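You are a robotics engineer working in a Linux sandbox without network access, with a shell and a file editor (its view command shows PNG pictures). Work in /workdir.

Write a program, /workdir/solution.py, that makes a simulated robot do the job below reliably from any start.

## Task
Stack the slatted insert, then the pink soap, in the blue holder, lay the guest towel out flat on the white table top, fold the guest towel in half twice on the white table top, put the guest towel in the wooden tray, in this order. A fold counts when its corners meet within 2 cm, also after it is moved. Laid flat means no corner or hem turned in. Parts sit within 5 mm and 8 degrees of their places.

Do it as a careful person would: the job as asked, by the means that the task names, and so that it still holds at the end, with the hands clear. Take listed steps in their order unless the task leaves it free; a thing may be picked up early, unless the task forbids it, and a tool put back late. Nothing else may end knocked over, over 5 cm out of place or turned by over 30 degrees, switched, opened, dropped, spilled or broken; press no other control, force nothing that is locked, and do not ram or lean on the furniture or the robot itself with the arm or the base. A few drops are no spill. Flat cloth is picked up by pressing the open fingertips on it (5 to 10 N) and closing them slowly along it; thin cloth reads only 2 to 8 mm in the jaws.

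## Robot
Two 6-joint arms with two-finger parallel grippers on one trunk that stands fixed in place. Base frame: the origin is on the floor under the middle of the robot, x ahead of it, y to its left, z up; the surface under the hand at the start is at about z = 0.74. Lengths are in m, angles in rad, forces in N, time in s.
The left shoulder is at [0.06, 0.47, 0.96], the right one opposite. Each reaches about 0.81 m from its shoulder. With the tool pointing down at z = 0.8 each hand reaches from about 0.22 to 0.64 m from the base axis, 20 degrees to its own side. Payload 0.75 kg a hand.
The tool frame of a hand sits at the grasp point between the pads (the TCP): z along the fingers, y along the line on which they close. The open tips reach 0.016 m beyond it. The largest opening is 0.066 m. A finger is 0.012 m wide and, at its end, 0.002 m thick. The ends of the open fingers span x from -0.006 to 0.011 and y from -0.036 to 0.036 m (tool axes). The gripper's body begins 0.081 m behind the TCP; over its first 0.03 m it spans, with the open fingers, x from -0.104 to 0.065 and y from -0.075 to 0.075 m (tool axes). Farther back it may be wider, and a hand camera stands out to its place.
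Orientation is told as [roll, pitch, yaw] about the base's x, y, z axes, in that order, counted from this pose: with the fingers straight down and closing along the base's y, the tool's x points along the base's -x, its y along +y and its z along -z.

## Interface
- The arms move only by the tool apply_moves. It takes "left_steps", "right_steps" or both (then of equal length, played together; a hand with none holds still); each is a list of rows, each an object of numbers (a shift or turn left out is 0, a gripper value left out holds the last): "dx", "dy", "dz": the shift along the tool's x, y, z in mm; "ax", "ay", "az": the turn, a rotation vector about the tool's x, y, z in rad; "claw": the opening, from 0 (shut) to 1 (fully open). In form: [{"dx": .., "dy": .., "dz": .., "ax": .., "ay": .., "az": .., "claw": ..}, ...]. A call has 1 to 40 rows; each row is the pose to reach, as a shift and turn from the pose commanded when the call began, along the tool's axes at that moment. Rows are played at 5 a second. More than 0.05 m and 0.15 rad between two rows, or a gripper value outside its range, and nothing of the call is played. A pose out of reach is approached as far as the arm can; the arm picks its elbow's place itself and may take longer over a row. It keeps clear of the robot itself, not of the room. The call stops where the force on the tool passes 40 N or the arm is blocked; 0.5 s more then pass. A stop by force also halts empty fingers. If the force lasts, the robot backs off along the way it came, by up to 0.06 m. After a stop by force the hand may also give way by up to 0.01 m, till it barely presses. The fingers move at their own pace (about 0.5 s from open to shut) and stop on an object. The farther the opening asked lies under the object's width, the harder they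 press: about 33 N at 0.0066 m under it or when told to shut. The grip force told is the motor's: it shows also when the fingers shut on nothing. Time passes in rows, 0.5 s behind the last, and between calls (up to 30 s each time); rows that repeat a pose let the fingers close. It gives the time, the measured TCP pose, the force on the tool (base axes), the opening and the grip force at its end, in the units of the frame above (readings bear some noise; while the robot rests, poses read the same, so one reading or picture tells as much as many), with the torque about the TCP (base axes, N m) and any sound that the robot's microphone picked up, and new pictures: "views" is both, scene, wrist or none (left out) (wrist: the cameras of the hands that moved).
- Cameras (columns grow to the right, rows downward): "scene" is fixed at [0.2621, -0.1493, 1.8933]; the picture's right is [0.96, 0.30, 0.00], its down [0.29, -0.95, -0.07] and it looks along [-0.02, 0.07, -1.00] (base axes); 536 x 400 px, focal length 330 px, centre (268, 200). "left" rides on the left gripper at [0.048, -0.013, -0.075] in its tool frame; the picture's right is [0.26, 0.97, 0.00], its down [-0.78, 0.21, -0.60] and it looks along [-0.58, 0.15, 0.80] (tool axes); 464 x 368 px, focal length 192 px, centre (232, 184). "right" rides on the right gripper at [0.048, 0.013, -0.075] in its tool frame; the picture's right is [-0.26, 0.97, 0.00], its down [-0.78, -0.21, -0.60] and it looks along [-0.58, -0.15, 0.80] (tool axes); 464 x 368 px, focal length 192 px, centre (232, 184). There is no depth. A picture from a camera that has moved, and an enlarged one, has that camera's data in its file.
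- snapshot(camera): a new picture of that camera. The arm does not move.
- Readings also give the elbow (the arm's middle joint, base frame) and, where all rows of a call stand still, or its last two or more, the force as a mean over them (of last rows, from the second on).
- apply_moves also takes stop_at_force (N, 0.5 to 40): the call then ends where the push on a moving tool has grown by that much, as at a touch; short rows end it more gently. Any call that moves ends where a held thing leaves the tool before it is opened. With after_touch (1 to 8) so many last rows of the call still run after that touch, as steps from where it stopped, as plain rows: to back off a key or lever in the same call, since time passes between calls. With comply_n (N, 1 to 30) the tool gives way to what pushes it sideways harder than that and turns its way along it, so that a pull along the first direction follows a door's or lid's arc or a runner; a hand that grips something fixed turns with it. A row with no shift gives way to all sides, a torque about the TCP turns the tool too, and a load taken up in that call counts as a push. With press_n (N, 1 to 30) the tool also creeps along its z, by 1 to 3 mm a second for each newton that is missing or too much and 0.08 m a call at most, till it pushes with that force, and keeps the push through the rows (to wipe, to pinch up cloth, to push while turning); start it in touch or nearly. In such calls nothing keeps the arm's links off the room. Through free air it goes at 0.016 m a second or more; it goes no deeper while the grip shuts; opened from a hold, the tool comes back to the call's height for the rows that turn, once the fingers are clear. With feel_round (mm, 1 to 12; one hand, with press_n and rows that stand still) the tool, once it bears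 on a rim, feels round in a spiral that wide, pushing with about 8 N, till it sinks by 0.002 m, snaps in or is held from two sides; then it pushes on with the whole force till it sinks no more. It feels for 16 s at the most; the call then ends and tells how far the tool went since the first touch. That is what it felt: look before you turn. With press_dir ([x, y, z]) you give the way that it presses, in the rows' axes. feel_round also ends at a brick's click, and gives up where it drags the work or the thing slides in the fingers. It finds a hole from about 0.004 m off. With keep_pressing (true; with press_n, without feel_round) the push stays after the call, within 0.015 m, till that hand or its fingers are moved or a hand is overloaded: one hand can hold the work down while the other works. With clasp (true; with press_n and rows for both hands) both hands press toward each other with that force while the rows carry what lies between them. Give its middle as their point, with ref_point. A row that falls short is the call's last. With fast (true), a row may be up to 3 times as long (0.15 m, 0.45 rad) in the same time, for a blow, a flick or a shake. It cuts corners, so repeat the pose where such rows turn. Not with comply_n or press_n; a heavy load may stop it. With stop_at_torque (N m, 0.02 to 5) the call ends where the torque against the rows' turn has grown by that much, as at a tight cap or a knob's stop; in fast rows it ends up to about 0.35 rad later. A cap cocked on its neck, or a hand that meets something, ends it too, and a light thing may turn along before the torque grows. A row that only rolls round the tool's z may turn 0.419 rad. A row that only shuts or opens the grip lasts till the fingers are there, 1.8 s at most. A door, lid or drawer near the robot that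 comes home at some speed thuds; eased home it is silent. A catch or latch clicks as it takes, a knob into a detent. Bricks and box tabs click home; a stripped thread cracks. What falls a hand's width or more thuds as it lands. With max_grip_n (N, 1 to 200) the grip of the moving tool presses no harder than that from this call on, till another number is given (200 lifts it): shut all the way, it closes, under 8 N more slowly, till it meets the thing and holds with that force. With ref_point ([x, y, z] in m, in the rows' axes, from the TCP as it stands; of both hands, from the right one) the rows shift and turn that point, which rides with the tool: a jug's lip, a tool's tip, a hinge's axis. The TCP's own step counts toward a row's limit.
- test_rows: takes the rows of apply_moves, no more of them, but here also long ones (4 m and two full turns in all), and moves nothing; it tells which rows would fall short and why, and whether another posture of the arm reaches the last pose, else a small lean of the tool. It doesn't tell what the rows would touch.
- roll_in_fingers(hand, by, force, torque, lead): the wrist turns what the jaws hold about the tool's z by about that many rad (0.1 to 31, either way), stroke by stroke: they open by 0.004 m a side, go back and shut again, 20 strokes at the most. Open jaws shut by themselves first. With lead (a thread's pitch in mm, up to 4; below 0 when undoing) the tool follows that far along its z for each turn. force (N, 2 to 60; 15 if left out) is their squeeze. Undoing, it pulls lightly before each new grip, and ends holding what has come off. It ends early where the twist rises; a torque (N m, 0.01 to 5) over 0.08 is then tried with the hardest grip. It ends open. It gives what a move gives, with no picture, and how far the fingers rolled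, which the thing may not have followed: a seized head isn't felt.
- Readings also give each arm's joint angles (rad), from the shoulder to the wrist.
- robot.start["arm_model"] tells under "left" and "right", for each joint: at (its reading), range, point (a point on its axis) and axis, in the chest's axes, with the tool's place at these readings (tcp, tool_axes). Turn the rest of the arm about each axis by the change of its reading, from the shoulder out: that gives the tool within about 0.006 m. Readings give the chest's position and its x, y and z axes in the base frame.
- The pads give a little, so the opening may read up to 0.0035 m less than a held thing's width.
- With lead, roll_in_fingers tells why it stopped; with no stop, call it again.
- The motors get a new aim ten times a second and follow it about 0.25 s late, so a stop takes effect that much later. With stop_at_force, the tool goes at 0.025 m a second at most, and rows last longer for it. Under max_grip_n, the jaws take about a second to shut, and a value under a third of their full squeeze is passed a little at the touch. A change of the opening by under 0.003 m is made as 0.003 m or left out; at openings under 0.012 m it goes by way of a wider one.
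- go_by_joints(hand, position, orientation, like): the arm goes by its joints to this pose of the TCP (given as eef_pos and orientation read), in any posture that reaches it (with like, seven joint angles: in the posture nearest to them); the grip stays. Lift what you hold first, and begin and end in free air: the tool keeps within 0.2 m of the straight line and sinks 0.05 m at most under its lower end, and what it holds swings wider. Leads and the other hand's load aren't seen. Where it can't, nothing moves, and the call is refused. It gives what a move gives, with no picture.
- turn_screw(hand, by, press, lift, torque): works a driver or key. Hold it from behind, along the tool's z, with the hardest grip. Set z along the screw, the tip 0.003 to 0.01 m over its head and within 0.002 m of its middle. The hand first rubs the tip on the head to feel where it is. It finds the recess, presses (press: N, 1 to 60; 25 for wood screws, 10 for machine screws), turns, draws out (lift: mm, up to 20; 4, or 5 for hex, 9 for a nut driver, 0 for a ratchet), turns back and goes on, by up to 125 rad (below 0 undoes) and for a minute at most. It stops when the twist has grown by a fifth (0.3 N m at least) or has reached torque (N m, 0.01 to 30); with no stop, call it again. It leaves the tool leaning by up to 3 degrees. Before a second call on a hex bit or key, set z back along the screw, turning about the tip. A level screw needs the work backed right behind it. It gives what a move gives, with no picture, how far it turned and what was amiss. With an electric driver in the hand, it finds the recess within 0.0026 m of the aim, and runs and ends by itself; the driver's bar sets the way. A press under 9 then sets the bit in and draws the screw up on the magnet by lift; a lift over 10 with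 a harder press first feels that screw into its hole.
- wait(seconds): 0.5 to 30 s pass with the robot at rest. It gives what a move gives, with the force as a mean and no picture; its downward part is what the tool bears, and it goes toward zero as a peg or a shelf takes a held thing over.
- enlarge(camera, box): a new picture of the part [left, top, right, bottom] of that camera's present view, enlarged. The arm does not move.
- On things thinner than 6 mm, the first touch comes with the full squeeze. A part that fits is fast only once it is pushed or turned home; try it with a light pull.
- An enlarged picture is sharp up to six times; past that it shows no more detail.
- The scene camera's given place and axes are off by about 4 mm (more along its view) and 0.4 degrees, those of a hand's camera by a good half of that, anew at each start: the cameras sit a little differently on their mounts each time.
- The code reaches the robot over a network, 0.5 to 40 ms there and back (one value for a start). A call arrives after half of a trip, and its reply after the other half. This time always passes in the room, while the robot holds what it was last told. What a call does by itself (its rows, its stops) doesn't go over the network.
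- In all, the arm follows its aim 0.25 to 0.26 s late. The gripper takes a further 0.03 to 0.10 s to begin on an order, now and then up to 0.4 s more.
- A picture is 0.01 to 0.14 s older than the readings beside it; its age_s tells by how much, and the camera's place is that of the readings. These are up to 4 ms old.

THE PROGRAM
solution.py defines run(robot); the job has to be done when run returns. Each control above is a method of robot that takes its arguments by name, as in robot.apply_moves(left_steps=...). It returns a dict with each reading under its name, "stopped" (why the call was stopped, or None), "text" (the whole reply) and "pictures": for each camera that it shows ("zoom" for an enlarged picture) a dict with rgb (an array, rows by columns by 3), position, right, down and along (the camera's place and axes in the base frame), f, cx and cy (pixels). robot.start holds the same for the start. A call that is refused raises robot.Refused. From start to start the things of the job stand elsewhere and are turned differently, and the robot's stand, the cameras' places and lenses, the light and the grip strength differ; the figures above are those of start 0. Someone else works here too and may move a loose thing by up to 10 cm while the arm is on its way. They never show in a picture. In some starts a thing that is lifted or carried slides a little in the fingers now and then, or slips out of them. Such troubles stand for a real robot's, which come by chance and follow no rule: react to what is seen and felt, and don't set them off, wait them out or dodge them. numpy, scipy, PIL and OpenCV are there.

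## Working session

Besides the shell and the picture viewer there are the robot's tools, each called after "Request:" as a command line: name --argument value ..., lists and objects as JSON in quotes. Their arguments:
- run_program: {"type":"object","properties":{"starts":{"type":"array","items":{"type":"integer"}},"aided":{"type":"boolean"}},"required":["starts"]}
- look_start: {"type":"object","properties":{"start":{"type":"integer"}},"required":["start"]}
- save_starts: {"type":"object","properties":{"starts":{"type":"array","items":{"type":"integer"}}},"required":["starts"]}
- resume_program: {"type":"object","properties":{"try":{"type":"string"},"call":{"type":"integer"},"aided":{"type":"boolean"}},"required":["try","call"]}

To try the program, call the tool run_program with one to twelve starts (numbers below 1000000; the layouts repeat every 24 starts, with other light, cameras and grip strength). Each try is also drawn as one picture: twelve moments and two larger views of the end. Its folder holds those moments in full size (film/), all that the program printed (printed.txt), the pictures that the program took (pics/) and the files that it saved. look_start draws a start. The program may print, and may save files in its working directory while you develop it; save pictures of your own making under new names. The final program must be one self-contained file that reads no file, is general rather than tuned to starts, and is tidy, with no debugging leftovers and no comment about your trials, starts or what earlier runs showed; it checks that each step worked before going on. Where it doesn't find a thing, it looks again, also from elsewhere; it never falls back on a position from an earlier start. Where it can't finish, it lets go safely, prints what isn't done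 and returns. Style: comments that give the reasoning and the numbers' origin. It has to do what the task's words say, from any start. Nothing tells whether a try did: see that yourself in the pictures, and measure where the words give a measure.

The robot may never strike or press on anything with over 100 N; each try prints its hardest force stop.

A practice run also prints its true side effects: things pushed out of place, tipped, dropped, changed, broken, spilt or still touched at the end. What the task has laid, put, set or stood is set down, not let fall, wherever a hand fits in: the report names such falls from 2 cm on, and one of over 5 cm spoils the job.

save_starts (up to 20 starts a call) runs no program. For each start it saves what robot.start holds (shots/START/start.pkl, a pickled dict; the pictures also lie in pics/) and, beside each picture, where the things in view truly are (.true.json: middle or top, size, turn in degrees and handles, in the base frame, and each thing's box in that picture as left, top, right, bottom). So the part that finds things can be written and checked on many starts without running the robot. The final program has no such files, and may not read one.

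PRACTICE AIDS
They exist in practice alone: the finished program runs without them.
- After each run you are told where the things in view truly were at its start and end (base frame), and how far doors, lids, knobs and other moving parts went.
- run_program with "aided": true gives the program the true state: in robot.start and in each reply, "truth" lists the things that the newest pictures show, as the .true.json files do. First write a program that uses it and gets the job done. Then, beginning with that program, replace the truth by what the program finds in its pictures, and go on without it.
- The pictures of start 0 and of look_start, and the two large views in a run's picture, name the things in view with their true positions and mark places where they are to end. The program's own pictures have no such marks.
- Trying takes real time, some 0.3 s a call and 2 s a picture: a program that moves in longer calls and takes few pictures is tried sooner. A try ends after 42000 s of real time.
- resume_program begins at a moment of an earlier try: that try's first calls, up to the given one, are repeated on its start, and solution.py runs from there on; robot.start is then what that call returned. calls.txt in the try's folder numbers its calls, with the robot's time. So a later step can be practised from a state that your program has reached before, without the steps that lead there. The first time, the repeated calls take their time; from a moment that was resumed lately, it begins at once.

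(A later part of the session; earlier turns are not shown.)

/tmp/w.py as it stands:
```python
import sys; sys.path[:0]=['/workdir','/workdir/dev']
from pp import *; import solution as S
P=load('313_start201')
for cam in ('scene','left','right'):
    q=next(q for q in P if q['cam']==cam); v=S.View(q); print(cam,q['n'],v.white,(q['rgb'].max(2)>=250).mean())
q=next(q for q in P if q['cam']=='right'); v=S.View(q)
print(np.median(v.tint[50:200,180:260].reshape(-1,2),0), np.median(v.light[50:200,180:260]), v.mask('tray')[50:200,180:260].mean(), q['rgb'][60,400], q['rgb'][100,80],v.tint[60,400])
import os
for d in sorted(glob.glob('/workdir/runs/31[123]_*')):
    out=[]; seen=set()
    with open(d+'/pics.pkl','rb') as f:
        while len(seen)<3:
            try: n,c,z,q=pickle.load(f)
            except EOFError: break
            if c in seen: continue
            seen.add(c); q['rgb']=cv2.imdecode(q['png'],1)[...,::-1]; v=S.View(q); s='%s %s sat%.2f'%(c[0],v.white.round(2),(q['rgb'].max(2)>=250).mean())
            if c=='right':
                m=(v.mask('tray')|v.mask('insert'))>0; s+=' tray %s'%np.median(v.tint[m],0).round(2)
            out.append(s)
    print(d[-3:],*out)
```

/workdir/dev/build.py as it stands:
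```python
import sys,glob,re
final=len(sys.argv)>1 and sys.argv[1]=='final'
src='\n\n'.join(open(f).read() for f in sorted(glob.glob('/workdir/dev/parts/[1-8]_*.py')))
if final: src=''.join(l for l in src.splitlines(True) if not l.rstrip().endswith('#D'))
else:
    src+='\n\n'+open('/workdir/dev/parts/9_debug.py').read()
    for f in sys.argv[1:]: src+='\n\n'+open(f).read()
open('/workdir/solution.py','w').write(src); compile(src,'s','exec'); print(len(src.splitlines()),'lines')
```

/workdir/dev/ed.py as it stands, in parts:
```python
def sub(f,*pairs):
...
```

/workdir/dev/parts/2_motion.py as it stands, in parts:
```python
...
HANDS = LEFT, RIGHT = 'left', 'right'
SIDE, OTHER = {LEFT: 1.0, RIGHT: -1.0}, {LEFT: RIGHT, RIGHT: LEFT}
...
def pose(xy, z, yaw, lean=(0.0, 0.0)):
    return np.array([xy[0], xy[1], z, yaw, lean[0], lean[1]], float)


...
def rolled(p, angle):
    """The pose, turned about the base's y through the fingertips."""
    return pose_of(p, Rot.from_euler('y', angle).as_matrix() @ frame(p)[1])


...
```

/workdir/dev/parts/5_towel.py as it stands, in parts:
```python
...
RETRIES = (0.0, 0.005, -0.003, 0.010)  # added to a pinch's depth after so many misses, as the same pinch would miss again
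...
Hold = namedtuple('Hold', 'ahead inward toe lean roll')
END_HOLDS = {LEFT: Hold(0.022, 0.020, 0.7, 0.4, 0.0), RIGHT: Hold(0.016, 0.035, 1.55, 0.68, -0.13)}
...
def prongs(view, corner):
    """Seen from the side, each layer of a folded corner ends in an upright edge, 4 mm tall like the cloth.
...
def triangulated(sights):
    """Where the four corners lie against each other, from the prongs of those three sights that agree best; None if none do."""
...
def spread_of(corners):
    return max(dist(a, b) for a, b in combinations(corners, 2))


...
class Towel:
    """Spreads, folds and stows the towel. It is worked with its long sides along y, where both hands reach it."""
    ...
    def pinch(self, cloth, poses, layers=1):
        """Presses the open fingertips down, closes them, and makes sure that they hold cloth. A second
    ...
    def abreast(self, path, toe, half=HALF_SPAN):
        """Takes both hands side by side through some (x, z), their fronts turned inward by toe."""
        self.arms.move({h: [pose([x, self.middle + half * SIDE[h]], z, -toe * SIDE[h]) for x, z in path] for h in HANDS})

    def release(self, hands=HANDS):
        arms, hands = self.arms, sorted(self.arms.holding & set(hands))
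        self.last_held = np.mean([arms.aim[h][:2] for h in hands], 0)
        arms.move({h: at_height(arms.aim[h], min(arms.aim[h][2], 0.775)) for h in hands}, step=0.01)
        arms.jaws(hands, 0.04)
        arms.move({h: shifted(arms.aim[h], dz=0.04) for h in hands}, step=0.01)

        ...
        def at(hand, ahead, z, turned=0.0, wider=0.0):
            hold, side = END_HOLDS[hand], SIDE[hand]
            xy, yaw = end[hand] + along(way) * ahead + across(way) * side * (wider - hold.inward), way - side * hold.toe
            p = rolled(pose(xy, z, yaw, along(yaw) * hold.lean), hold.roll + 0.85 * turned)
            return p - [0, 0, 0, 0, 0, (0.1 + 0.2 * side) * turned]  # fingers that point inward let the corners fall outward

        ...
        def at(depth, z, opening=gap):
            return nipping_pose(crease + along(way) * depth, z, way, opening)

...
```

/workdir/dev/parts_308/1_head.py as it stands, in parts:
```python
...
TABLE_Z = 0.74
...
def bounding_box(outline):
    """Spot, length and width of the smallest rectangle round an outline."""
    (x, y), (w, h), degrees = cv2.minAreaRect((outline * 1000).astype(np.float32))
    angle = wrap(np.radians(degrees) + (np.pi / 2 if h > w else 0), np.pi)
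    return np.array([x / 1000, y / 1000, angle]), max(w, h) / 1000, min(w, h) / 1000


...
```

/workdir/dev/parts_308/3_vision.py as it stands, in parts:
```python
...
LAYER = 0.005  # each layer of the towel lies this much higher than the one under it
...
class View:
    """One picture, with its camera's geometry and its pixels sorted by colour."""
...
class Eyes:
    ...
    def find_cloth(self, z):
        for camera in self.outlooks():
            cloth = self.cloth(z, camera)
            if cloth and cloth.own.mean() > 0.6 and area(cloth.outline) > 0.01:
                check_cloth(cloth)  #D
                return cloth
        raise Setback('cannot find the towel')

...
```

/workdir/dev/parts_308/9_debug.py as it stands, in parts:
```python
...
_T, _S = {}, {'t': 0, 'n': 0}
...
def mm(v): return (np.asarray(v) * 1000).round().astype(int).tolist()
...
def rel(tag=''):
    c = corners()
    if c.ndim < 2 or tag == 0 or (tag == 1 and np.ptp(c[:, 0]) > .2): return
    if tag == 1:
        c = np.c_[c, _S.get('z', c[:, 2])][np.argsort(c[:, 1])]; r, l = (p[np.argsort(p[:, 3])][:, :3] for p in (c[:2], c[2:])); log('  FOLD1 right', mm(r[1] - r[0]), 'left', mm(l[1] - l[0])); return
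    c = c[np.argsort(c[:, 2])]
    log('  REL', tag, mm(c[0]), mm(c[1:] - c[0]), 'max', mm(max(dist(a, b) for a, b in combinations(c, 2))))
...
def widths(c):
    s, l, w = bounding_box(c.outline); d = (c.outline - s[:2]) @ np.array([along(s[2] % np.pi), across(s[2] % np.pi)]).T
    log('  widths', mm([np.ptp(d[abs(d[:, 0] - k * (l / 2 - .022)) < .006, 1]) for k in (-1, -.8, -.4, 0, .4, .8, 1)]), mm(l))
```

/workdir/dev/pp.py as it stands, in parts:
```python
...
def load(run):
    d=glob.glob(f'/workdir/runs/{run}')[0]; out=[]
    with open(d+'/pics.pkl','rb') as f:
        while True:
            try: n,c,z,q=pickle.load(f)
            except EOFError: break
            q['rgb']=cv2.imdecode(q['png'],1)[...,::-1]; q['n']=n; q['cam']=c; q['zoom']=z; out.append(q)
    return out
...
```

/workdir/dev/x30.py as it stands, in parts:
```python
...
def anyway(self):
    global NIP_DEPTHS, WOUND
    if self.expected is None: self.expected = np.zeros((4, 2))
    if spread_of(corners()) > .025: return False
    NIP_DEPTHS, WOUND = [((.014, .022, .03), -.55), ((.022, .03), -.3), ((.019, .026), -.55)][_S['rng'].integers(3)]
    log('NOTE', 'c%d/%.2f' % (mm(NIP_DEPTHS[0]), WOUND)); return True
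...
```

```bash
cd /workdir; grep "^5[6-9][0-9]/" runs/313_start197/log.txt | cut -c1-220; python3 dev/pp.py 4 0.8 313s197:570-586z; echo; grep "^\(68[0-9]\|69[0-9]\|70[0-9]\|71[0-9]\)/" runs/313_start195/log.txt | cut -c1-330
```

```text
560/841   half 81 76 -195 0 -69
562/842   half 81 74 -193 0 -66
569/851 cloth 0.253 [407, -16, 28] [201, 152] TRUE 0.27 [[480, 37, 786], [498, 61, 743], [497, 53, 749], [491, 47, 777]]
569/851   sides [137, 196, 149, 194] [4, 2, 16, 2]
569/851   REL 2 [498, 61, 743] [[-1, -8, 6], [-7, -14, 34], [-18, -24, 43]] max 30
569/851   size 2 [201, 152] [139, 150] 0.903
571/851 survey scene t [495, -392, 435] 0.97 e[-1, 0, -2]
571/851   extent [192, 484] -407
584/861   prongs [6, 5, 5, 6] 0.246 [[-1, -9], [-3, -7], [-7, -14]]
584/861 NOTE M15/19
584/861   aims [192, 2]
586/866 NOTE REDO
586/866 NOTE p0.028/6
588/870   tie l True [-3, 4, -3, 13, -5, 2] rest [1, 11] 93
591/874   bear 2.0 [757] [4.0]
592/875   pinch ('l', [476, 0, 740, -846, 133, -150], [1, 2, 16], 4.8)
594/878   gaps [29]
598/890 cloth 0.578 [377, 246, 1396] [461, 219] TRUE 0.59 [[391, 459, 805], [376, 146, 743], [324, 18, 743], [345, 231, 756]]
598/890   span (424, [324, 21], 1712)

684/1010   bear 2.0 [733, 747] [11.2, 6.9]
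685/1011   pinch ('l', [527, 289, 740, -2390, 0, 0], [-2, 1, -7], 5.7) ('r', [514, -71, 740, 1985, -141, 320], [1, -2, 7], 4.5)
687/1016   gaps [26, 0]
687/1016 SETBACK the pinch did not take the cloth
693/1025   reanchor right [0, 0, -6, -1, -1, -5]
695/1025 cloth 0.975 [395, 112, 1544] [396, 280] TRUE 0.99 [[539, 311, 743], [528, -75, 745], [254, -77, 748], [269, 319, 754]]
695/1025   sides [393, 278, 383, 270] [3, 6, 2, 2]
697/1030   tie l True [0, 0, 0, -1, 1, 0] rest [0, 1] 49
698/1030   tie r True [0, 0, 0, 0, -1, 0] rest [0, 1] 52
704/1036   bear 2.0 [735, 747] [10.2, 7.8]
705/1036   pinch ('l', [521, 287, 740, -2379, 0, 0], [-1, 0, -4], 5.3) ('r', [513, -68, 740, 1995, -144, 319], [0, -1, 6], 8.8)
707/1041   gaps [41, 0]
707/1041 SETBACK the pinch did not take the cloth
713/1050   reanchor right [0, -1, -7, -1, -1, -5]
715/1050 cloth 0.931 [396, 118, 1559] [396, 279] TRUE 0.96 [[541, 313, 766], [532, -60, 743], [257, -73, 747], [280, 323, 754]]
715/1050   sides [396, 281, 367, 254] [5, 8, 6, 8]
715/1050   pair [280, 316] [258, -78] 394 1.615 1.617 [True, True]
715/1050   pair [538, 309] [532, -65] 374 0.941 1.742 [True, True]
717/1053   tie l True [4, -1, 1, -9, 7, 2] rest [0, 1] 44
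718/1053   tie r True [3, -7, 1, 3, -2, -11] rest [0, 1] 48
```

View /workdir/m1.png

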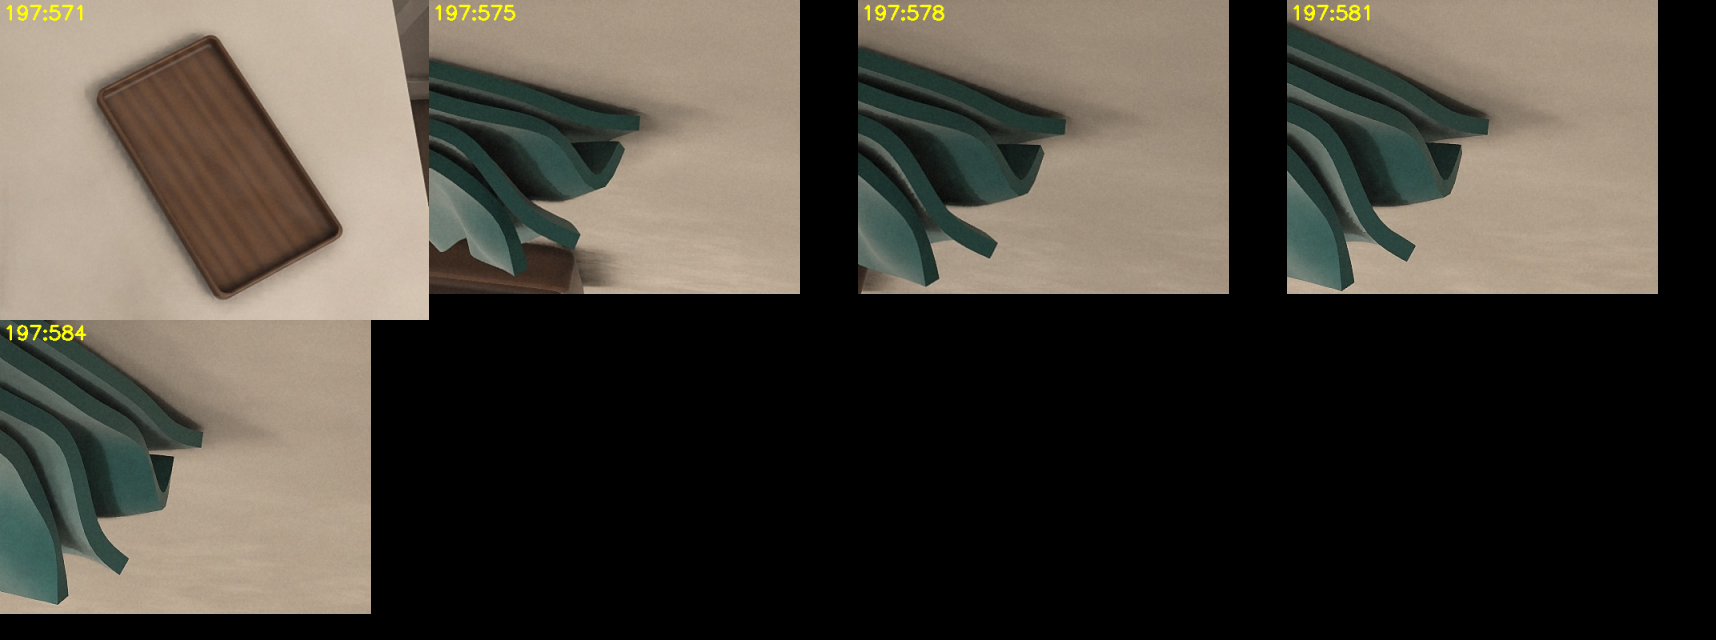

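```bash
cd /workdir; cat > dev/lw.py <<'E'
import sys; sys.path[:0]=['/workdir','/workdir/dev']
from pp import *; import solution as S, os
S.log=lambda *a:None
from multiprocessing import Pool
def one(d):
    P={q['n']:q for q in load(os.path.basename(d))}; L=[]; out=[]
    with open(d+'/low.pkl','rb') as f:
        while True:
            try: L.append(pickle.load(f))
            except EOFError: break
    if len(L)%4: return []
    for i in range(0,len(L),4):
        sights=[]
        for n,o,ax,w,c,yaw,tc in L[i:i+4]:
            v=S.View(P[n],w); v.origin,v.axes=o,ax; sights.append(S.prongs(v,c))
        f=S.triangulated(sights)
        hs=[S.mm(np.ptp([h for r,h in s[1]])) if s[1] else 0 for s in sights]
        if np.ndim(tc)==2: out.append('%s:%d Q%d dz%d M%s n%s h%s'%(os.path.basename(d),n,S.mm(S.spread_of(tc)),S.mm(np.ptp(tc[:,2])),'?' if f is None else S.mm(S.spread_of(f)),[len(s[1]) for s in sights],hs))
    return out
with Pool(4) as p:
    for o in p.map(one,[os.path.dirname(x) for x in sorted(glob.glob('/workdir/runs/*/low.pkl'))]):
        for l in o: print(l)
E
timeout 500 python3 dev/lw.py; grep "span\|cloth\|pinch" runs/313_start203/log.txt | awk -F/ '$1>360 && $1<520' | cut -c1-200
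```

```text
198_start12:276 Q11 dz19 M10 n[4, 4, 4, 4] h[17, 16, 16, 16]
198_start12:327 Q10 dz18 M10 n[6, 4, 4, 7] h[28, 19, 19, 38]
198_start17:561 Q20 dz20 M19 n[6, 4, 4, 4] h[35, 20, 20, 20]
198_start17:1190 Q106 dz34 M? n[8, 3, 3, 3] h[34, 11, 11, 12]
198_start17:1734 Q26 dz32 M? n[3, 3, 4, 5] h[15, 30, 30, 31]
198_start17:2286 Q25 dz13 M? n[3, 3, 3, 3] h[9, 10, 11, 11]
198_start3:319 Q21 dz7 M? n[4, 3, 2, 2] h[11, 7, 5, 5]
198_start3:540 Q29 dz9 M? n[4, 3, 3, 3] h[24, 10, 11, 11]
198_start3:779 Q141 dz21 M? n[2, 2, 2, 2] h[5, 5, 5, 6]
198_start3:1061 Q25 dz14 M? n[8, 8, 5, 2] h[29, 28, 23, 11]
198_start7:349 Q23 dz17 M? n[7, 3, 4, 3] h[31, 16, 19, 18]
198_start7:559 Q69 dz15 M? n[6, 4, 3, 4] h[23, 18, 17, 23]
198_start7:739 Q111 dz23 M? n[4, 3, 3, 2] h[24, 15, 15, 15]
198_start7:937 Q100 dz26 M? n[4, 2, 2, 3] h[27, 18, 19, 20]
198_start7:1156 Q20 dz20 M? n[3, 3, 3, 3] h[19, 19, 19, 20]
198_start7:1313 Q42 dz16 M? n[4, 5, 2, 2] h[18, 23, 18, 18]
198_start7:1564 Q92 dz45 M? n[2, 2, 2, 3] h[17, 17, 18, 19]
198_start7:1838 Q93 dz33 M? n[4, 3, 3, 4] h[29, 29, 30, 31]
245_start48:301 Q14 dz23 M15 n[4, 4, 4, 4] h[21, 21, 21, 21]
245_start48:353 Q13 dz25 M14 n[6, 5, 5, 5] h[32, 22, 21, 21]
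245_start51:496 Q14 dz17 M15 n[4, 4, 4, 4] h[19, 19, 19, 19]
245_start51:852 Q18 dz30 M19 n[4, 4, 4, 4] h[27, 26, 27, 28]
245_start65:374 Q12 dz25 M12 n[4, 4, 4, 5] h[21, 22, 22, 23]
245_start65:423 Q13 dz24 M? n[7, 7, 6, 3] h[26, 27, 22, 12]
245_start66:649 Q28 dz33 M? n[3, 3, 3, 3] h[29, 31, 33, 35]
268_start50:503 Q63 dz17 M? n[2, 2, 2, 3] h[5, 5, 6, 14]
268_start52:432 Q32 dz13 M? n[3, 3, 4, 4] h[17, 18, 19, 20]
268_start52:605 Q27 dz20 M27 n[4, 4, 4, 4] h[23, 24, 25, 25]
268_start52:753 Q29 dz20 M? n[3, 3, 4, 4] h[22, 24, 24, 25]
268_start52:962 Q33 dz17 M? n[3, 3, 3, 4] h[16, 16, 16, 17]
268_start56:333 Q22 dz24 M? n[3, 4, 3, 3] h[21, 21, 22, 22]
268_start58:717 Q17 dz21 M16 n[5, 4, 4, 4] h[21, 21, 21, 21]
268_start63:713 Q20 dz24 M? n[5, 3, 3, 3] h[24, 23, 24, 24]
268_start70:454 Q11 dz21 M11 n[4, 4, 4, 4] h[21, 21, 20, 21]
268_start70:504 Q11 dz22 M8 n[6, 5, 5, 6] h[40, 22, 22, 23]
280_start74:377 Q13 dz25 M13 n[4, 4, 4, 5] h[25, 26, 26, 26]
280_start74:601 Q14 dz19 M14 n[4, 4, 4, 5] h[21, 22, 23, 23]
280_start74:686 Q26 dz18 M? n[5, 4, 3, 3] h[24, 12, 11, 10]
280_start80:336 Q21 dz23 M20 n[4, 4, 4, 3] h[19, 19, 19, 15]
280_start80:579 Q24 dz13 M? n[4, 3, 4, 4] h[15, 16, 17, 19]
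280_start80:732 Q16 dz27 M16 n[5, 4, 4, 4] h[25, 25, 25, 25]
280_start80:780 Q20 dz24 M? n[5, 4, 3, 3] h[24, 19, 13, 18]
280_start89:678 Q31 dz19 M32 n[4, 4, 4, 4] h[23, 24, 25, 25]
280_start89:1022 Q11 dz22 M11 n[4, 5, 4, 4] h[24, 23, 23, 23]
280_start95:291 Q18 dz26 M18 n[4, 4, 4, 4] h[25, 26, 26, 27]
280_start95:555 Q21 dz24 M20 n[4, 4, 4, 4] h[25, 25, 25, 26]
280_start95:911 Q30 dz28 M? n[3, 3, 3, 2] h[20, 18, 18, 8]
283_start75:716 Q23 dz31 M? n[5, 5, 4, 3] h[31, 32, 32, 31]
283_start75:936 Q14 dz21 M13 n[4, 4, 4, 4] h[22, 20, 20, 20]
283_start86:396 Q18 dz18 M19 n[3, 4, 4, 4] h[13, 19, 18, 18]
283_start86:637 Q23 dz20 M? n[3, 3, 3, 4] h[17, 18, 19, 24]
283_start86:871 Q25 dz17 M? n[4, 3, 2, 2] h[15, 15, 11, 11]
283_start87:323 Q23 dz24 M24 n[4, 4, 4, 4] h[23, 20, 20, 20]
283_start87:518 Q15 dz19 M16 n[3, 4, 4, 4] h[18, 18, 18, 18]
283_start87:565 Q18 dz20 M? n[5, 3, 3, 2] h[20, 10, 10, 10]
283_start90:340 Q23 dz29 M? n[4, 4, 3, 3] h[24, 25, 21, 21]
283_start90:532 Q124 dz10 M? n[3, 1, 1, 1] h[12, 0, 0, 0]
283_start90:711 Q32 dz22 M? n[2, 3, 3, 3] h[12, 20, 20, 20]
283_start90:916 Q24 dz21 M? n[7, 3, 3, 3] h[26, 12, 12, 12]
292_start103:444 Q29 dz26 M? n[3, 4, 3, 3] h[23, 23, 22, 22]
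292_start109:420 Q20 dz25 M? n[3, 3, 3, 3] h[22, 22, 22, 22]
292_start109:976 Q18 dz15 M? n[5, 3, 3, 4] h[18, 15, 14, 13]
292_start109:1213 Q13 dz20 M12 n[4, 4, 4, 4] h[21, 21, 22, 22]
292_start112:399 Q23 dz26 M23 n[5, 6, 5, 4] h[18, 26, 26, 25]
292_start112:654 Q21 dz24 M21 n[4, 4, 5, 5] h[23, 23, 22, 22]
292_start112:948 Q21 dz20 M? n[3, 3, 4, 4] h[11, 11, 17, 15]
292_start112:1103 Q36 dz26 M? n[2, 3, 4, 4] h[5, 15, 20, 19]
292_start116:361 Q17 dz23 M19 n[4, 4, 4, 4] h[22, 21, 21, 20]
292_start116:574 Q19 dz25 M19 n[4, 4, 4, 4] h[23, 23, 23, 22]
292_start116:770 Q22 dz29 M22 n[4, 5, 4, 4] h[26, 26, 26, 26]
292_start97:294 Q23 dz20 M? n[3, 3, 3, 3] h[13, 18, 16, 16]
292_start97:537 Q24 dz25 M25 n[4, 4, 4, 5] h[29, 29, 30, 30]
292_start97:781 Q19 dz19 M19 n[3, 4, 4, 4] h[11, 19, 20, 19]
292_start97:1148 Q36 dz18 M? n[5, 4, 3, 4] h[21, 17, 13, 19]
305_start120:385 Q11 dz30 M13 n[6, 5, 5, 4] h[29, 29, 29, 29]
305_start120:627 Q13 dz18 M14 n[4, 4, 4, 3] h[19, 19, 19, 11]
305_start125:382 Q17 dz23 M16 n[4, 4, 4, 7] h[26, 26, 26, 30]
305_start125:582 Q20 dz21 M20 n[4, 5, 5, 4] h[22, 21, 20, 20]
305_start125:784 Q26 dz18 M? n[4, 3, 3, 3] h[15, 14, 15, 10]
305_start125:967 Q28 dz21 M? n[4, 3, 3, 4] h[20, 19, 19, 18]
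305_start125:1216 Q16 dz19 M15 n[5, 4, 4, 4] h[24, 20, 19, 20]
305_start125:1298 Q13 dz18 M14 n[4, 4, 4, 4] h[22, 20, 19, 19]
305_start125:1678 Q31 dz24 M? n[4, 4, 3, 3] h[20, 20, 13, 12]
305_start125:2158 Q16 dz24 M? n[5, 3, 3, 4] h[21, 19, 19, 19]
305_start125:2344 Q17 dz20 M17 n[4, 4, 4, 4] h[18, 18, 19, 19]
305_start125:2612 Q23 dz28 M21 n[4, 4, 4, 5] h[26, 26, 26, 26]
305_start131:312 Q12 dz20 M11 n[4, 4, 4, 6] h[22, 22, 23, 37]
305_start131:561 Q20 dz24 M22 n[5, 5, 5, 6] h[24, 24, 24, 31]
305_start138:343 Q33 dz23 M? n[3, 3, 0, 1] h[8, 5, 0, 0]
305_start138:600 Q14 dz21 M14 n[4, 4, 4, 4] h[24, 24, 23, 23]
313_start193:306 Q34 dz23 M? n[3, 2, 2, 2] h[13, 13, 13, 14]
313_start193:488 Q19 dz21 M18 n[6, 5, 3, 4] h[21, 21, 20, 19]
313_start194:443 Q11 dz20 M12 n[3, 4, 4, 5] h[12, 19, 19, 19]
313_start195:336 Q21 dz29 M21 n[7, 4, 4, 6] h[28, 27, 27, 29]
313_start196:446 Q8 dz21 M7 n[4, 4, 5, 7] h[22, 22, 22, 27]
313_start197:584 Q30 dz43 M15 n[6, 5, 5, 6] h[42, 34, 34, 34]
313_start198:412 Q20 dz23 M18 n[4, 4, 4, 4] h[25, 25, 26, 26]
313_start198:711 Q15 dz19 M14 n[4, 4, 4, 4] h[23, 23, 23, 23]
313_start199:606 Q11 dz21 M11 n[4, 4, 4, 4] h[22, 22, 22, 22]
313_start200:488 Q11 dz20 M10 n[5, 4, 4, 5] h[22, 21, 22, 22]
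313_start200:750 Q13 dz21 M14 n[5, 4, 4, 4] h[21, 21, 21, 21]
313_start202:387 Q15 dz21 M? n[3, 4, 4, 3] h[16, 22, 23, 17]
313_start203:299 Q18 dz25 M18 n[4, 4, 4, 6] h[24, 25, 25, 25]
313_start204:425 Q19 dz32 M17 n[5, 4, 5, 2] h[30, 30, 29, 13]
371/463 cloth 0.264 [434, -350, 311] [210, 149] TRUE 0.26 [[515, -264, 765], [512, -270, 754], [500, -258, 749], [497, -262, 771]]
382/478   pinch ('r', [497, -302, 740, 367, 0, 0], [0, -1, 12], 6.2)
392/498 cloth 0.252 [393, 80, 1129] [246, 157] TRUE 0.25 [[381, 183, 743], [424, -15, 743], [405, 68, 742], [397, 184, 751]]
398/506   pinch ('l', [401, 188, 740, -1197, 0, 0], [0, 0, 9], 7.4)
404/521 cloth 0.485 [342, 275, -1524] [396, 210] TRUE 0.48 [[395, 445, 787], [365, 168, 750], [339, 192, 743], [395, 440, 799]]
404/521   span (27, [398, 466], 562)
411/529 cloth 0.525 [369, 281, 1231] [395, 216] TRUE 0.53 [[385, 445, 743], [365, 168, 750], [339, 192, 743], [387, 446, 749]]
418/538   pinch ('l', [379, 469, 740, -1253, 0, 0], [-2, 1, 1], 10.4)
424/555 cloth 0.437 [345, 238, -1547] [458, 167] TRUE 0.43 [[432, 351, 743], [421, 8, 743], [365, 158, 743], [392, 409, 785]]
424/555   span (430, [424, 11], 1767)
431/563 cloth 0.431 [345, 227, -1548] [437, 167] TRUE 0.44 [[432, 351, 743], [421, 8, 743], [365, 158, 743], [393, 409, 748]]
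439/576   pinch ('l', [415, 24, 740, 1802, 0, 0], [0, 1, 1], 5.3)
445/596 cloth 0.548 [390, 250, 1207] [440, 208] TRUE 0.55 [[352, 208, 743], [396, 449, 807], [366, 295, 743], [431, 45, 748]]
445/596   span (426, [391, 14], 1772)
452/604 cloth 0.572 [387, 242, 1209] [423, 207] TRUE 0.59 [[352, 208, 743], [402, 464, 743], [366, 294, 743], [431, 45, 748]]
460/617   pinch ('l', [391, 29, 740, 1638, 0, 0], [-1, 2, -1], 10.0)
466/636 cloth 0.518 [397, 253, 1156] [419, 192] TRUE 0.52 [[383, 288, 746], [359, 39, 743], [349, 168, 743], [381, 428, 794]]
466/636   span (414, [401, 26], 1706)
473/644 cloth 0.541 [394, 248, 1161] [409, 192] TRUE 0.56 [[383, 287, 743], [359, 39, 743], [349, 167, 743], [383, 446, 743]]
480/656   pinch ('l', [395, 41, 740, 1792, 0, 0], [-2, 2, -1], 7.0)
486/675 cloth 0.53 [357, 241, 1460] [466, 188] TRUE 0.53 [[376, 185, 743], [415, 423, 788], [352, 345, 743], [394, -2, 743]]
486/675   span (436, [386, 4], 1707)
493/684 cloth 0.554 [356, 236, 1463] [456, 188] TRUE 0.57 [[376, 185, 743], [417, 441, 743], [351, 343, 743], [394, -2, 743]]
501/696   pinch ('l', [384, 18, 740, 1752, 0, 0], [-1, 2, -1], 7.7)
507/715 cloth 0.407 [393, 242, 1139] [431, 164] TRUE 0.42 [[393, 252, 743], [337, 79, 743], [394, 94, 774], [396, 440, 804]]
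507/715   span (401, [290, 52], 1696)
514/723 cloth 0.412 [380, 232, 1252] [400, 174] TRUE 0.44 [[393, 251, 743], [337, 79, 743], [394, 93, 774], [377, 445, 743]]
```

```bash
cd /workdir; grep -h "NOTE g" runs/2[89]*/log.txt runs/3*/log.txt | awk '{print $3}' | sed 's/g//' | sort -n | tr '\n' ' '; echo; cat dev/f2.py; cat dev/ed.py
```

```text
8/84z773 23/90z778 24/119z778 25/65z782 26/86z780 27/110z791 27/148z786 27/94z788 27/99z782 28/110z0 30/47z778 32/40z795 34/110z781 34/76z804 36/126z794 36/75z790 36/76z0 43/78z782 43/90z779 44/106z0 44/136z783 44/77z781 45/128z782 45/78z784 46/78z783 46/91z0 46/99z779 47/95z781 47/95z783 48/100z782 48/108z0 48/108z781 48/120z0 48/50z0 48/83z774 49/29z783 49/87z785 50/103z779 50/115z784 50/83z778 50/88z0 50/92z783 51/70z784 51/76z782 51/82z781 52/74z784 52/77z792 52/96z786 53/68z781 53/80z791 53/84z803 53/86z786 53/89z784 53/90z782 54/58z777 54/80z784 54/82z781 54/82z785 54/93z782 55/101z780 55/67z781 55/78z782 55/79z783 55/80z782 55/80z793 55/81z777 56/112z787 56/42z0 56/62z777 56/75z782 56/84z777 56/84z788 56/86z786 56/92z775 57/107z780 57/67z783 57/76z782 58/60z0 58/91z0 58/98z0 58/99z775 59/0z787 59/547z790 59/84z782 60/124z782 60/64z0 60/75z785 60/79z0 60/88z780 61/103z778 61/86z791 62/110z780 62/118z0 62/67z779 62/67z793 62/67z798 62/92z785 63/75z779 64/104z0 64/84z0 64/92z799 65/77z782 65/77z784 65/82z0 65/84z790 65/85z787 65/94z0 65/99z791 66/123z780 66/52z0 66/70z0 67/73z784 67/74z0 67/81z782 67/93z780 68/117z790 68/64z787 68/70z787 72/86z0 74/99z804 75/126z788 84/94z0 96/82z0 
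"f2.py runs : fold details in the quarter's own axes (u along, v left), layers L1..L4 relative to L2"
import sys,glob,re,json,numpy as np
for a in sys.argv[1:]:
  for d in sorted(glob.glob(f'/workdir/runs/{a}*')):
    L=open(d+'/log.txt').read().splitlines(); order=None; C=None; out=''; half=''
    for l in L:
        n=l.split('/')[0]; t=l.split(' ',1)[1].strip()
        if t.startswith('cloth') and 'TRUE' in t:
            v=re.findall(r'\[\[.*\]\]|\[[^\[\]]*\]',t); spot,size,C=[np.array(json.loads(x)) for x in v]
        if t.startswith('lower'): Z=np.array(json.loads(t[t.index(']] ')+3:]))[:,2]
        if t.startswith('FOLD1'): f1='F1'+''.join('(%s,%s)'%m for m in re.findall(r'\[(-?\d+), (-?\d+),',t))
        if t.startswith('NOTE g'): g=t[5:].split('z')[0]
        if t.startswith('end ['):
            if 'Z' not in dir(): Z=C[:,2]; f1=''
            far=np.flatnonzero(C[:,0]>400); near=np.flatnonzero(C[:,0]<=400)
            order=list(far[np.argsort(Z[far])])+list(near[np.argsort(-Z[near])]); first=True
        if t.startswith('half'): v=t.split(); half='len%s@%s'%(int(v[4])-int(v[3]),v[5])
        if t.startswith('REL 2') and order:
            an=spot[2]/1000; R=np.array([[np.cos(an),np.sin(an)],[-np.sin(an),np.cos(an)]]); c=((C[order]-C[order[1]])[:,:2]@R.T).round().astype(int)
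            if first: out+='\n%s:%s %s %s %s %dx%d'%(d.split('/')[-1].replace('_start','s'),n,f1,g,half,*size); first=False
            out+=' | '+' '.join('%d,%d'%tuple(c[k]) for k in (0,2,3))+' Q'+t.split()[-1]
        if t.startswith('nip'): out+=' n'
    print(out[1:])
def sub(f,*pairs):
    import glob
    f=glob.glob(f'/workdir/dev/parts/{f}_*.py')[0]; s=open(f).read()
    for a,b in zip(pairs[::2],pairs[1::2]):
        if '…' in a:
            p,q=a.split('…'); assert s.count(p)==1,(s.count(p),p); i=s.index(p); j=s.index(q,i+len(p)) if q else len(s); s=s[:i]+b+s[j:]
        else:
            assert s.count(a)==1,(s.count(a),a); s=s.replace(a,b)
    open(f,'w').write(s)
```

```bash
cd /workdir; for f in $(grep -l "NOTE g[0-3][0-9]/" runs/*/log.txt); do echo $f $(grep -A14 "NOTE g[0-3][0-9]/" $f | grep "NOTE g\|REL\|SETB" | cut -d' ' -f2- | cut -c1-90); done | cut -c1-330 | tail -30
```

```text
runs/283_start82/log.txt NOTE g24/119z778 REL 2 [505, 76, 744] [[-1, 7, 4], [-24, -11, 14], [-6, -28, 20]] max 35 NOTE g26/86z780 SETBACK the move stopped: stopped in row 6 (left hand): the held thing left the tool; the NOTE g23/90z778 SETBACK the move stopped: stopped in row 11 (left hand): the held thing left the tool; the
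runs/283_start90/log.txt NOTE g32/40z795 REL 2 [512, 47, 743] [[1, 14, 6], [-17, 19, 8], [-98, -60, 10]] max 124 NOTE g25/65z782 REL 2 [507, 77, 743] [[-1, -26, 0], [12, 2, 12], [-5, 6, 22]] max 32 NOTE g30/47z778 REL 2 [516, 42, 743] [[-2, 14, 6], [-6, 23, 13], [-18, 16, 22]] max 24
runs/292_start112/log.txt NOTE g27/94z788 SETBACK the pinch did not take the cloth
runs/292_start97/log.txt NOTE g34/76z804 SETBACK the pinch did not take the cloth
runs/311_start155/log.txt NOTE g28/110z0 SETBACK the pinch did not take the cloth NOTE g36/76z0 SETBACK the pinch did not take the cloth
runs/313_start194/log.txt NOTE g27/110z791 SETBACK the pinch did not take the cloth NOTE g34/110z781 SETBACK the pinch did not take the cloth NOTE g27/99z782 SETBACK the pinch did not take the cloth NOTE g27/148z786 SETBACK the pinch did not take the cloth
runs/313_start204/log.txt NOTE g36/75z790 SETBACK the pinch did not take the cloth NOTE g36/126z794 SETBACK the pinch did not take the cloth
```

```bash
cd /workdir; cp -r dev/parts dev/parts_313
cd dev; python3 - <<'E'
from ed import sub
sub(3,"""        if white is None:  # the table is the brightest of what has hardly any colour
            plain = tone[np.hypot(tone[..., 0] + 0.04, tone[..., 1] + 0.08) < 0.2]
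""","""        if white is None:  # the table is the brightest of what has hardly any colour; glare has lost the light's cast
            plain = tone[(np.hypot(tone[..., 0] + 0.04, tone[..., 1] + 0.08) < 0.2) & (log.max(2) < np.log(240))]
""")
sub(5,"""    best = 0.0015, None
    for three in combinations([sight for sight in sights if len(sight[1]) < 7], 3):
""","""    best = 0.0015, None
    # Four layers stand up to 3 cm high. A higher pile rests on a kinked corner, which would pass for two.
    plain = [(out, seen) for out, seen in sights if 3 < len(seen) < 7 and seen[-1][1] - seen[0][1] < 0.031]
    for three in combinations(plain, 3):
""",
"# leaning forward, and how far rolled. The left hand closes across the two free corners, which binds them into one cone.\n",
"# leaning forward, how far rolled, and how much deeper after each miss.\n# The left hand closes across the two free corners, which binds them into one cone.\n",
"'ahead inward toe lean roll'","'ahead inward toe lean roll deeper'",
"Hold(0.022, 0.020, 0.7, 0.4, 0.0), RIGHT: Hold(0.016, 0.035, 1.55, 0.68, -0.13)","Hold(0.022, 0.020, 0.7, 0.4, 0.0, 0.005), RIGHT: Hold(0.016, 0.035, 1.55, 0.68, -0.13, 0.001)",
"        deeper = RETRIES[self.misses % 4] / 2\n","",
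"{h: at(h, END_HOLDS[h].ahead + deeper, TABLE_Z + 0.003) for h in HANDS}, layers=2)","{h: at(h, hold.ahead + hold.deeper * (self.misses % 3), TABLE_Z + 0.003) for h, hold in END_HOLDS.items()}, layers=2)",
"""        if 'rng' in _S: lift[RIGHT] = _S['rng'].choice([.004, .010]); log('NOTE', 'up%d' % mm(lift[RIGHT]))  #D
""","""        if 'vary' in _S: _S['vary'](allowance, lift)  #D
""",
"""        if 'rng' in _S: _S['pinch'] = [(.035, 4.), (.045, 3.), (.028, 6.)][_S['rng'].integers(3)]; log('NOTE', 'p%.3f/%d' % _S['pinch'])  #D
""","",
"if 'rng' in _S: self.approved = anyway(self)","if 'anyway' in _S: self.approved = _S['anyway'](self)")
E
cat > x31.py <<'E'
import os, time as _time
class Cap(BaseException): pass
_run, _log, _step = run, log, Towel.step
def log(*a):
    _log(*a)
    if _time.time() - _S['t0'] > 2500 or _S['t'] > 1500: raise Cap
def vary(allowance, lift):
    r = _S['rng']; s = r.uniform(-.021, -.005)
    lift.update({LEFT: r.uniform(-.006, .012), RIGHT: r.uniform(0, .024)})
    allowance.update({LEFT: (0, s), RIGHT: (r.choice([.002, .010]), s)})
    log('NOTE', 'v%d,%d,%d,%d' % tuple(mm([lift[RIGHT], lift[LEFT], s, allowance[RIGHT][0]])))
def step(self):
    if self.folds != 1: return _step(self)
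    cloth = self.eyes.find_cloth(TABLE_Z + 2 * LAYER); rel(1); self.folds = 0
    spot, length, width = bounding_box(cloth.outline); widths(cloth)
    if not (.37 < length < .43 and width < .165): return False
    far = spot[0] + width / 2 - .04
    _S['pinch'] = (.042, 4.)
    self.pinch(cloth, {h: pose([far, spot[1] + SIDE[h] * .16], TABLE_Z + .004, -1.57 * SIDE[h]) for h in HANDS})
    self.abreast([(self.near + x, z) for x, z in [(0.18, 0.95), (0.29, 1.04), (0.29, 1.04), (0.29, 0.97), (0.16, 0.92), (0.04, 0.77), (0.035, 0.752)]], 1.57, .152)
    self.release(); self.lays = 0; self.last_held = None
    return False
Towel.step = step
def slot():
    for k in range(99):
        with suppress(FileExistsError): os.mkdir(f'/workdir/dev/slots/{k}'); return k
def run(robot):
    k = int(os.getcwd().split('start')[-1]) if 'start' in os.getcwd() else slot()
    _S.update(rng=np.random.default_rng(k), t0=_time.time(), vary=vary)
    try: _run(robot)
    except Cap: print('cap')
E
cd ..; rm -rf dev/slots; mkdir dev/slots; python3 dev/build.py; python3 /tmp/w.py 2>/dev/null | head -4;  python3 /tmp/w.py 2>/dev/null | grep "^201\|^18"; timeout 400 python3 dev/lw.py | awk '$4!="M?"' | awk '{print $2,$4}' | tr '\n' ';'; python3 dev/build.py dev/x31.py
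```

```text
1636 lines
scene 5 [-0.069 -0.093  5.186] 4.664179104477612e-06
left 14 [-0.019 -0.098  5.056] 0.0
right 256 [-0.026 -0.074  5.377] 0.1451754591454273
[-0.227 -0.18 ] -0.77502704 1.0 [208 202 188] [255 255 255] [-0.003  0.003]
181 s [-0.   -0.04  5.27] sat0.00 l [-0.02 -0.07  5.12] sat0.00 r [-0.02 -0.05  5.38] sat0.01 tray [-0.23 -0.16]
182 s [-0.04 -0.11  5.19] sat0.00 l [-0.05 -0.11  5.14] sat0.00 r [-0.02 -0.09  5.35] sat0.03 tray [-0.23 -0.17]
201 s [-0.07 -0.09  5.19] sat0.00 l [-0.02 -0.1   5.06] sat0.00 r [-0.03 -0.07  5.38] sat0.15 tray [-0.22 -0.17]
Q11 M10;Q10 M10;Q20 M19;Q14 M15;Q13 M14;Q14 M15;Q18 M19;Q12 M12;Q27 M27;Q17 M16;Q11 M11;Q11 M8;Q13 M13;Q14 M14;Q21 M20;Q16 M16;Q31 M32;Q11 M11;Q18 M18;Q21 M20;Q14 M13;Q18 M19;Q23 M24;Q15 M16;Q13 M12;Q23 M23;Q21 M21;Q17 M19;Q19 M19;Q22 M22;Q24 M25;Q19 M19;Q11 M13;Q13 M14;Q17 M16;Q20 M20;Q16 M15;Q13 M14;Q17 M17;Q23 M21;Q12 M11;Q20 M22;Q14 M14;Q19 M18;Q11 M12;Q21 M21;Q8 M7;Q20 M18;Q15 M14;Q11 M11;Q11 M10;Q13 M14;Q18 M18;Q19 M17;1669 lines
```

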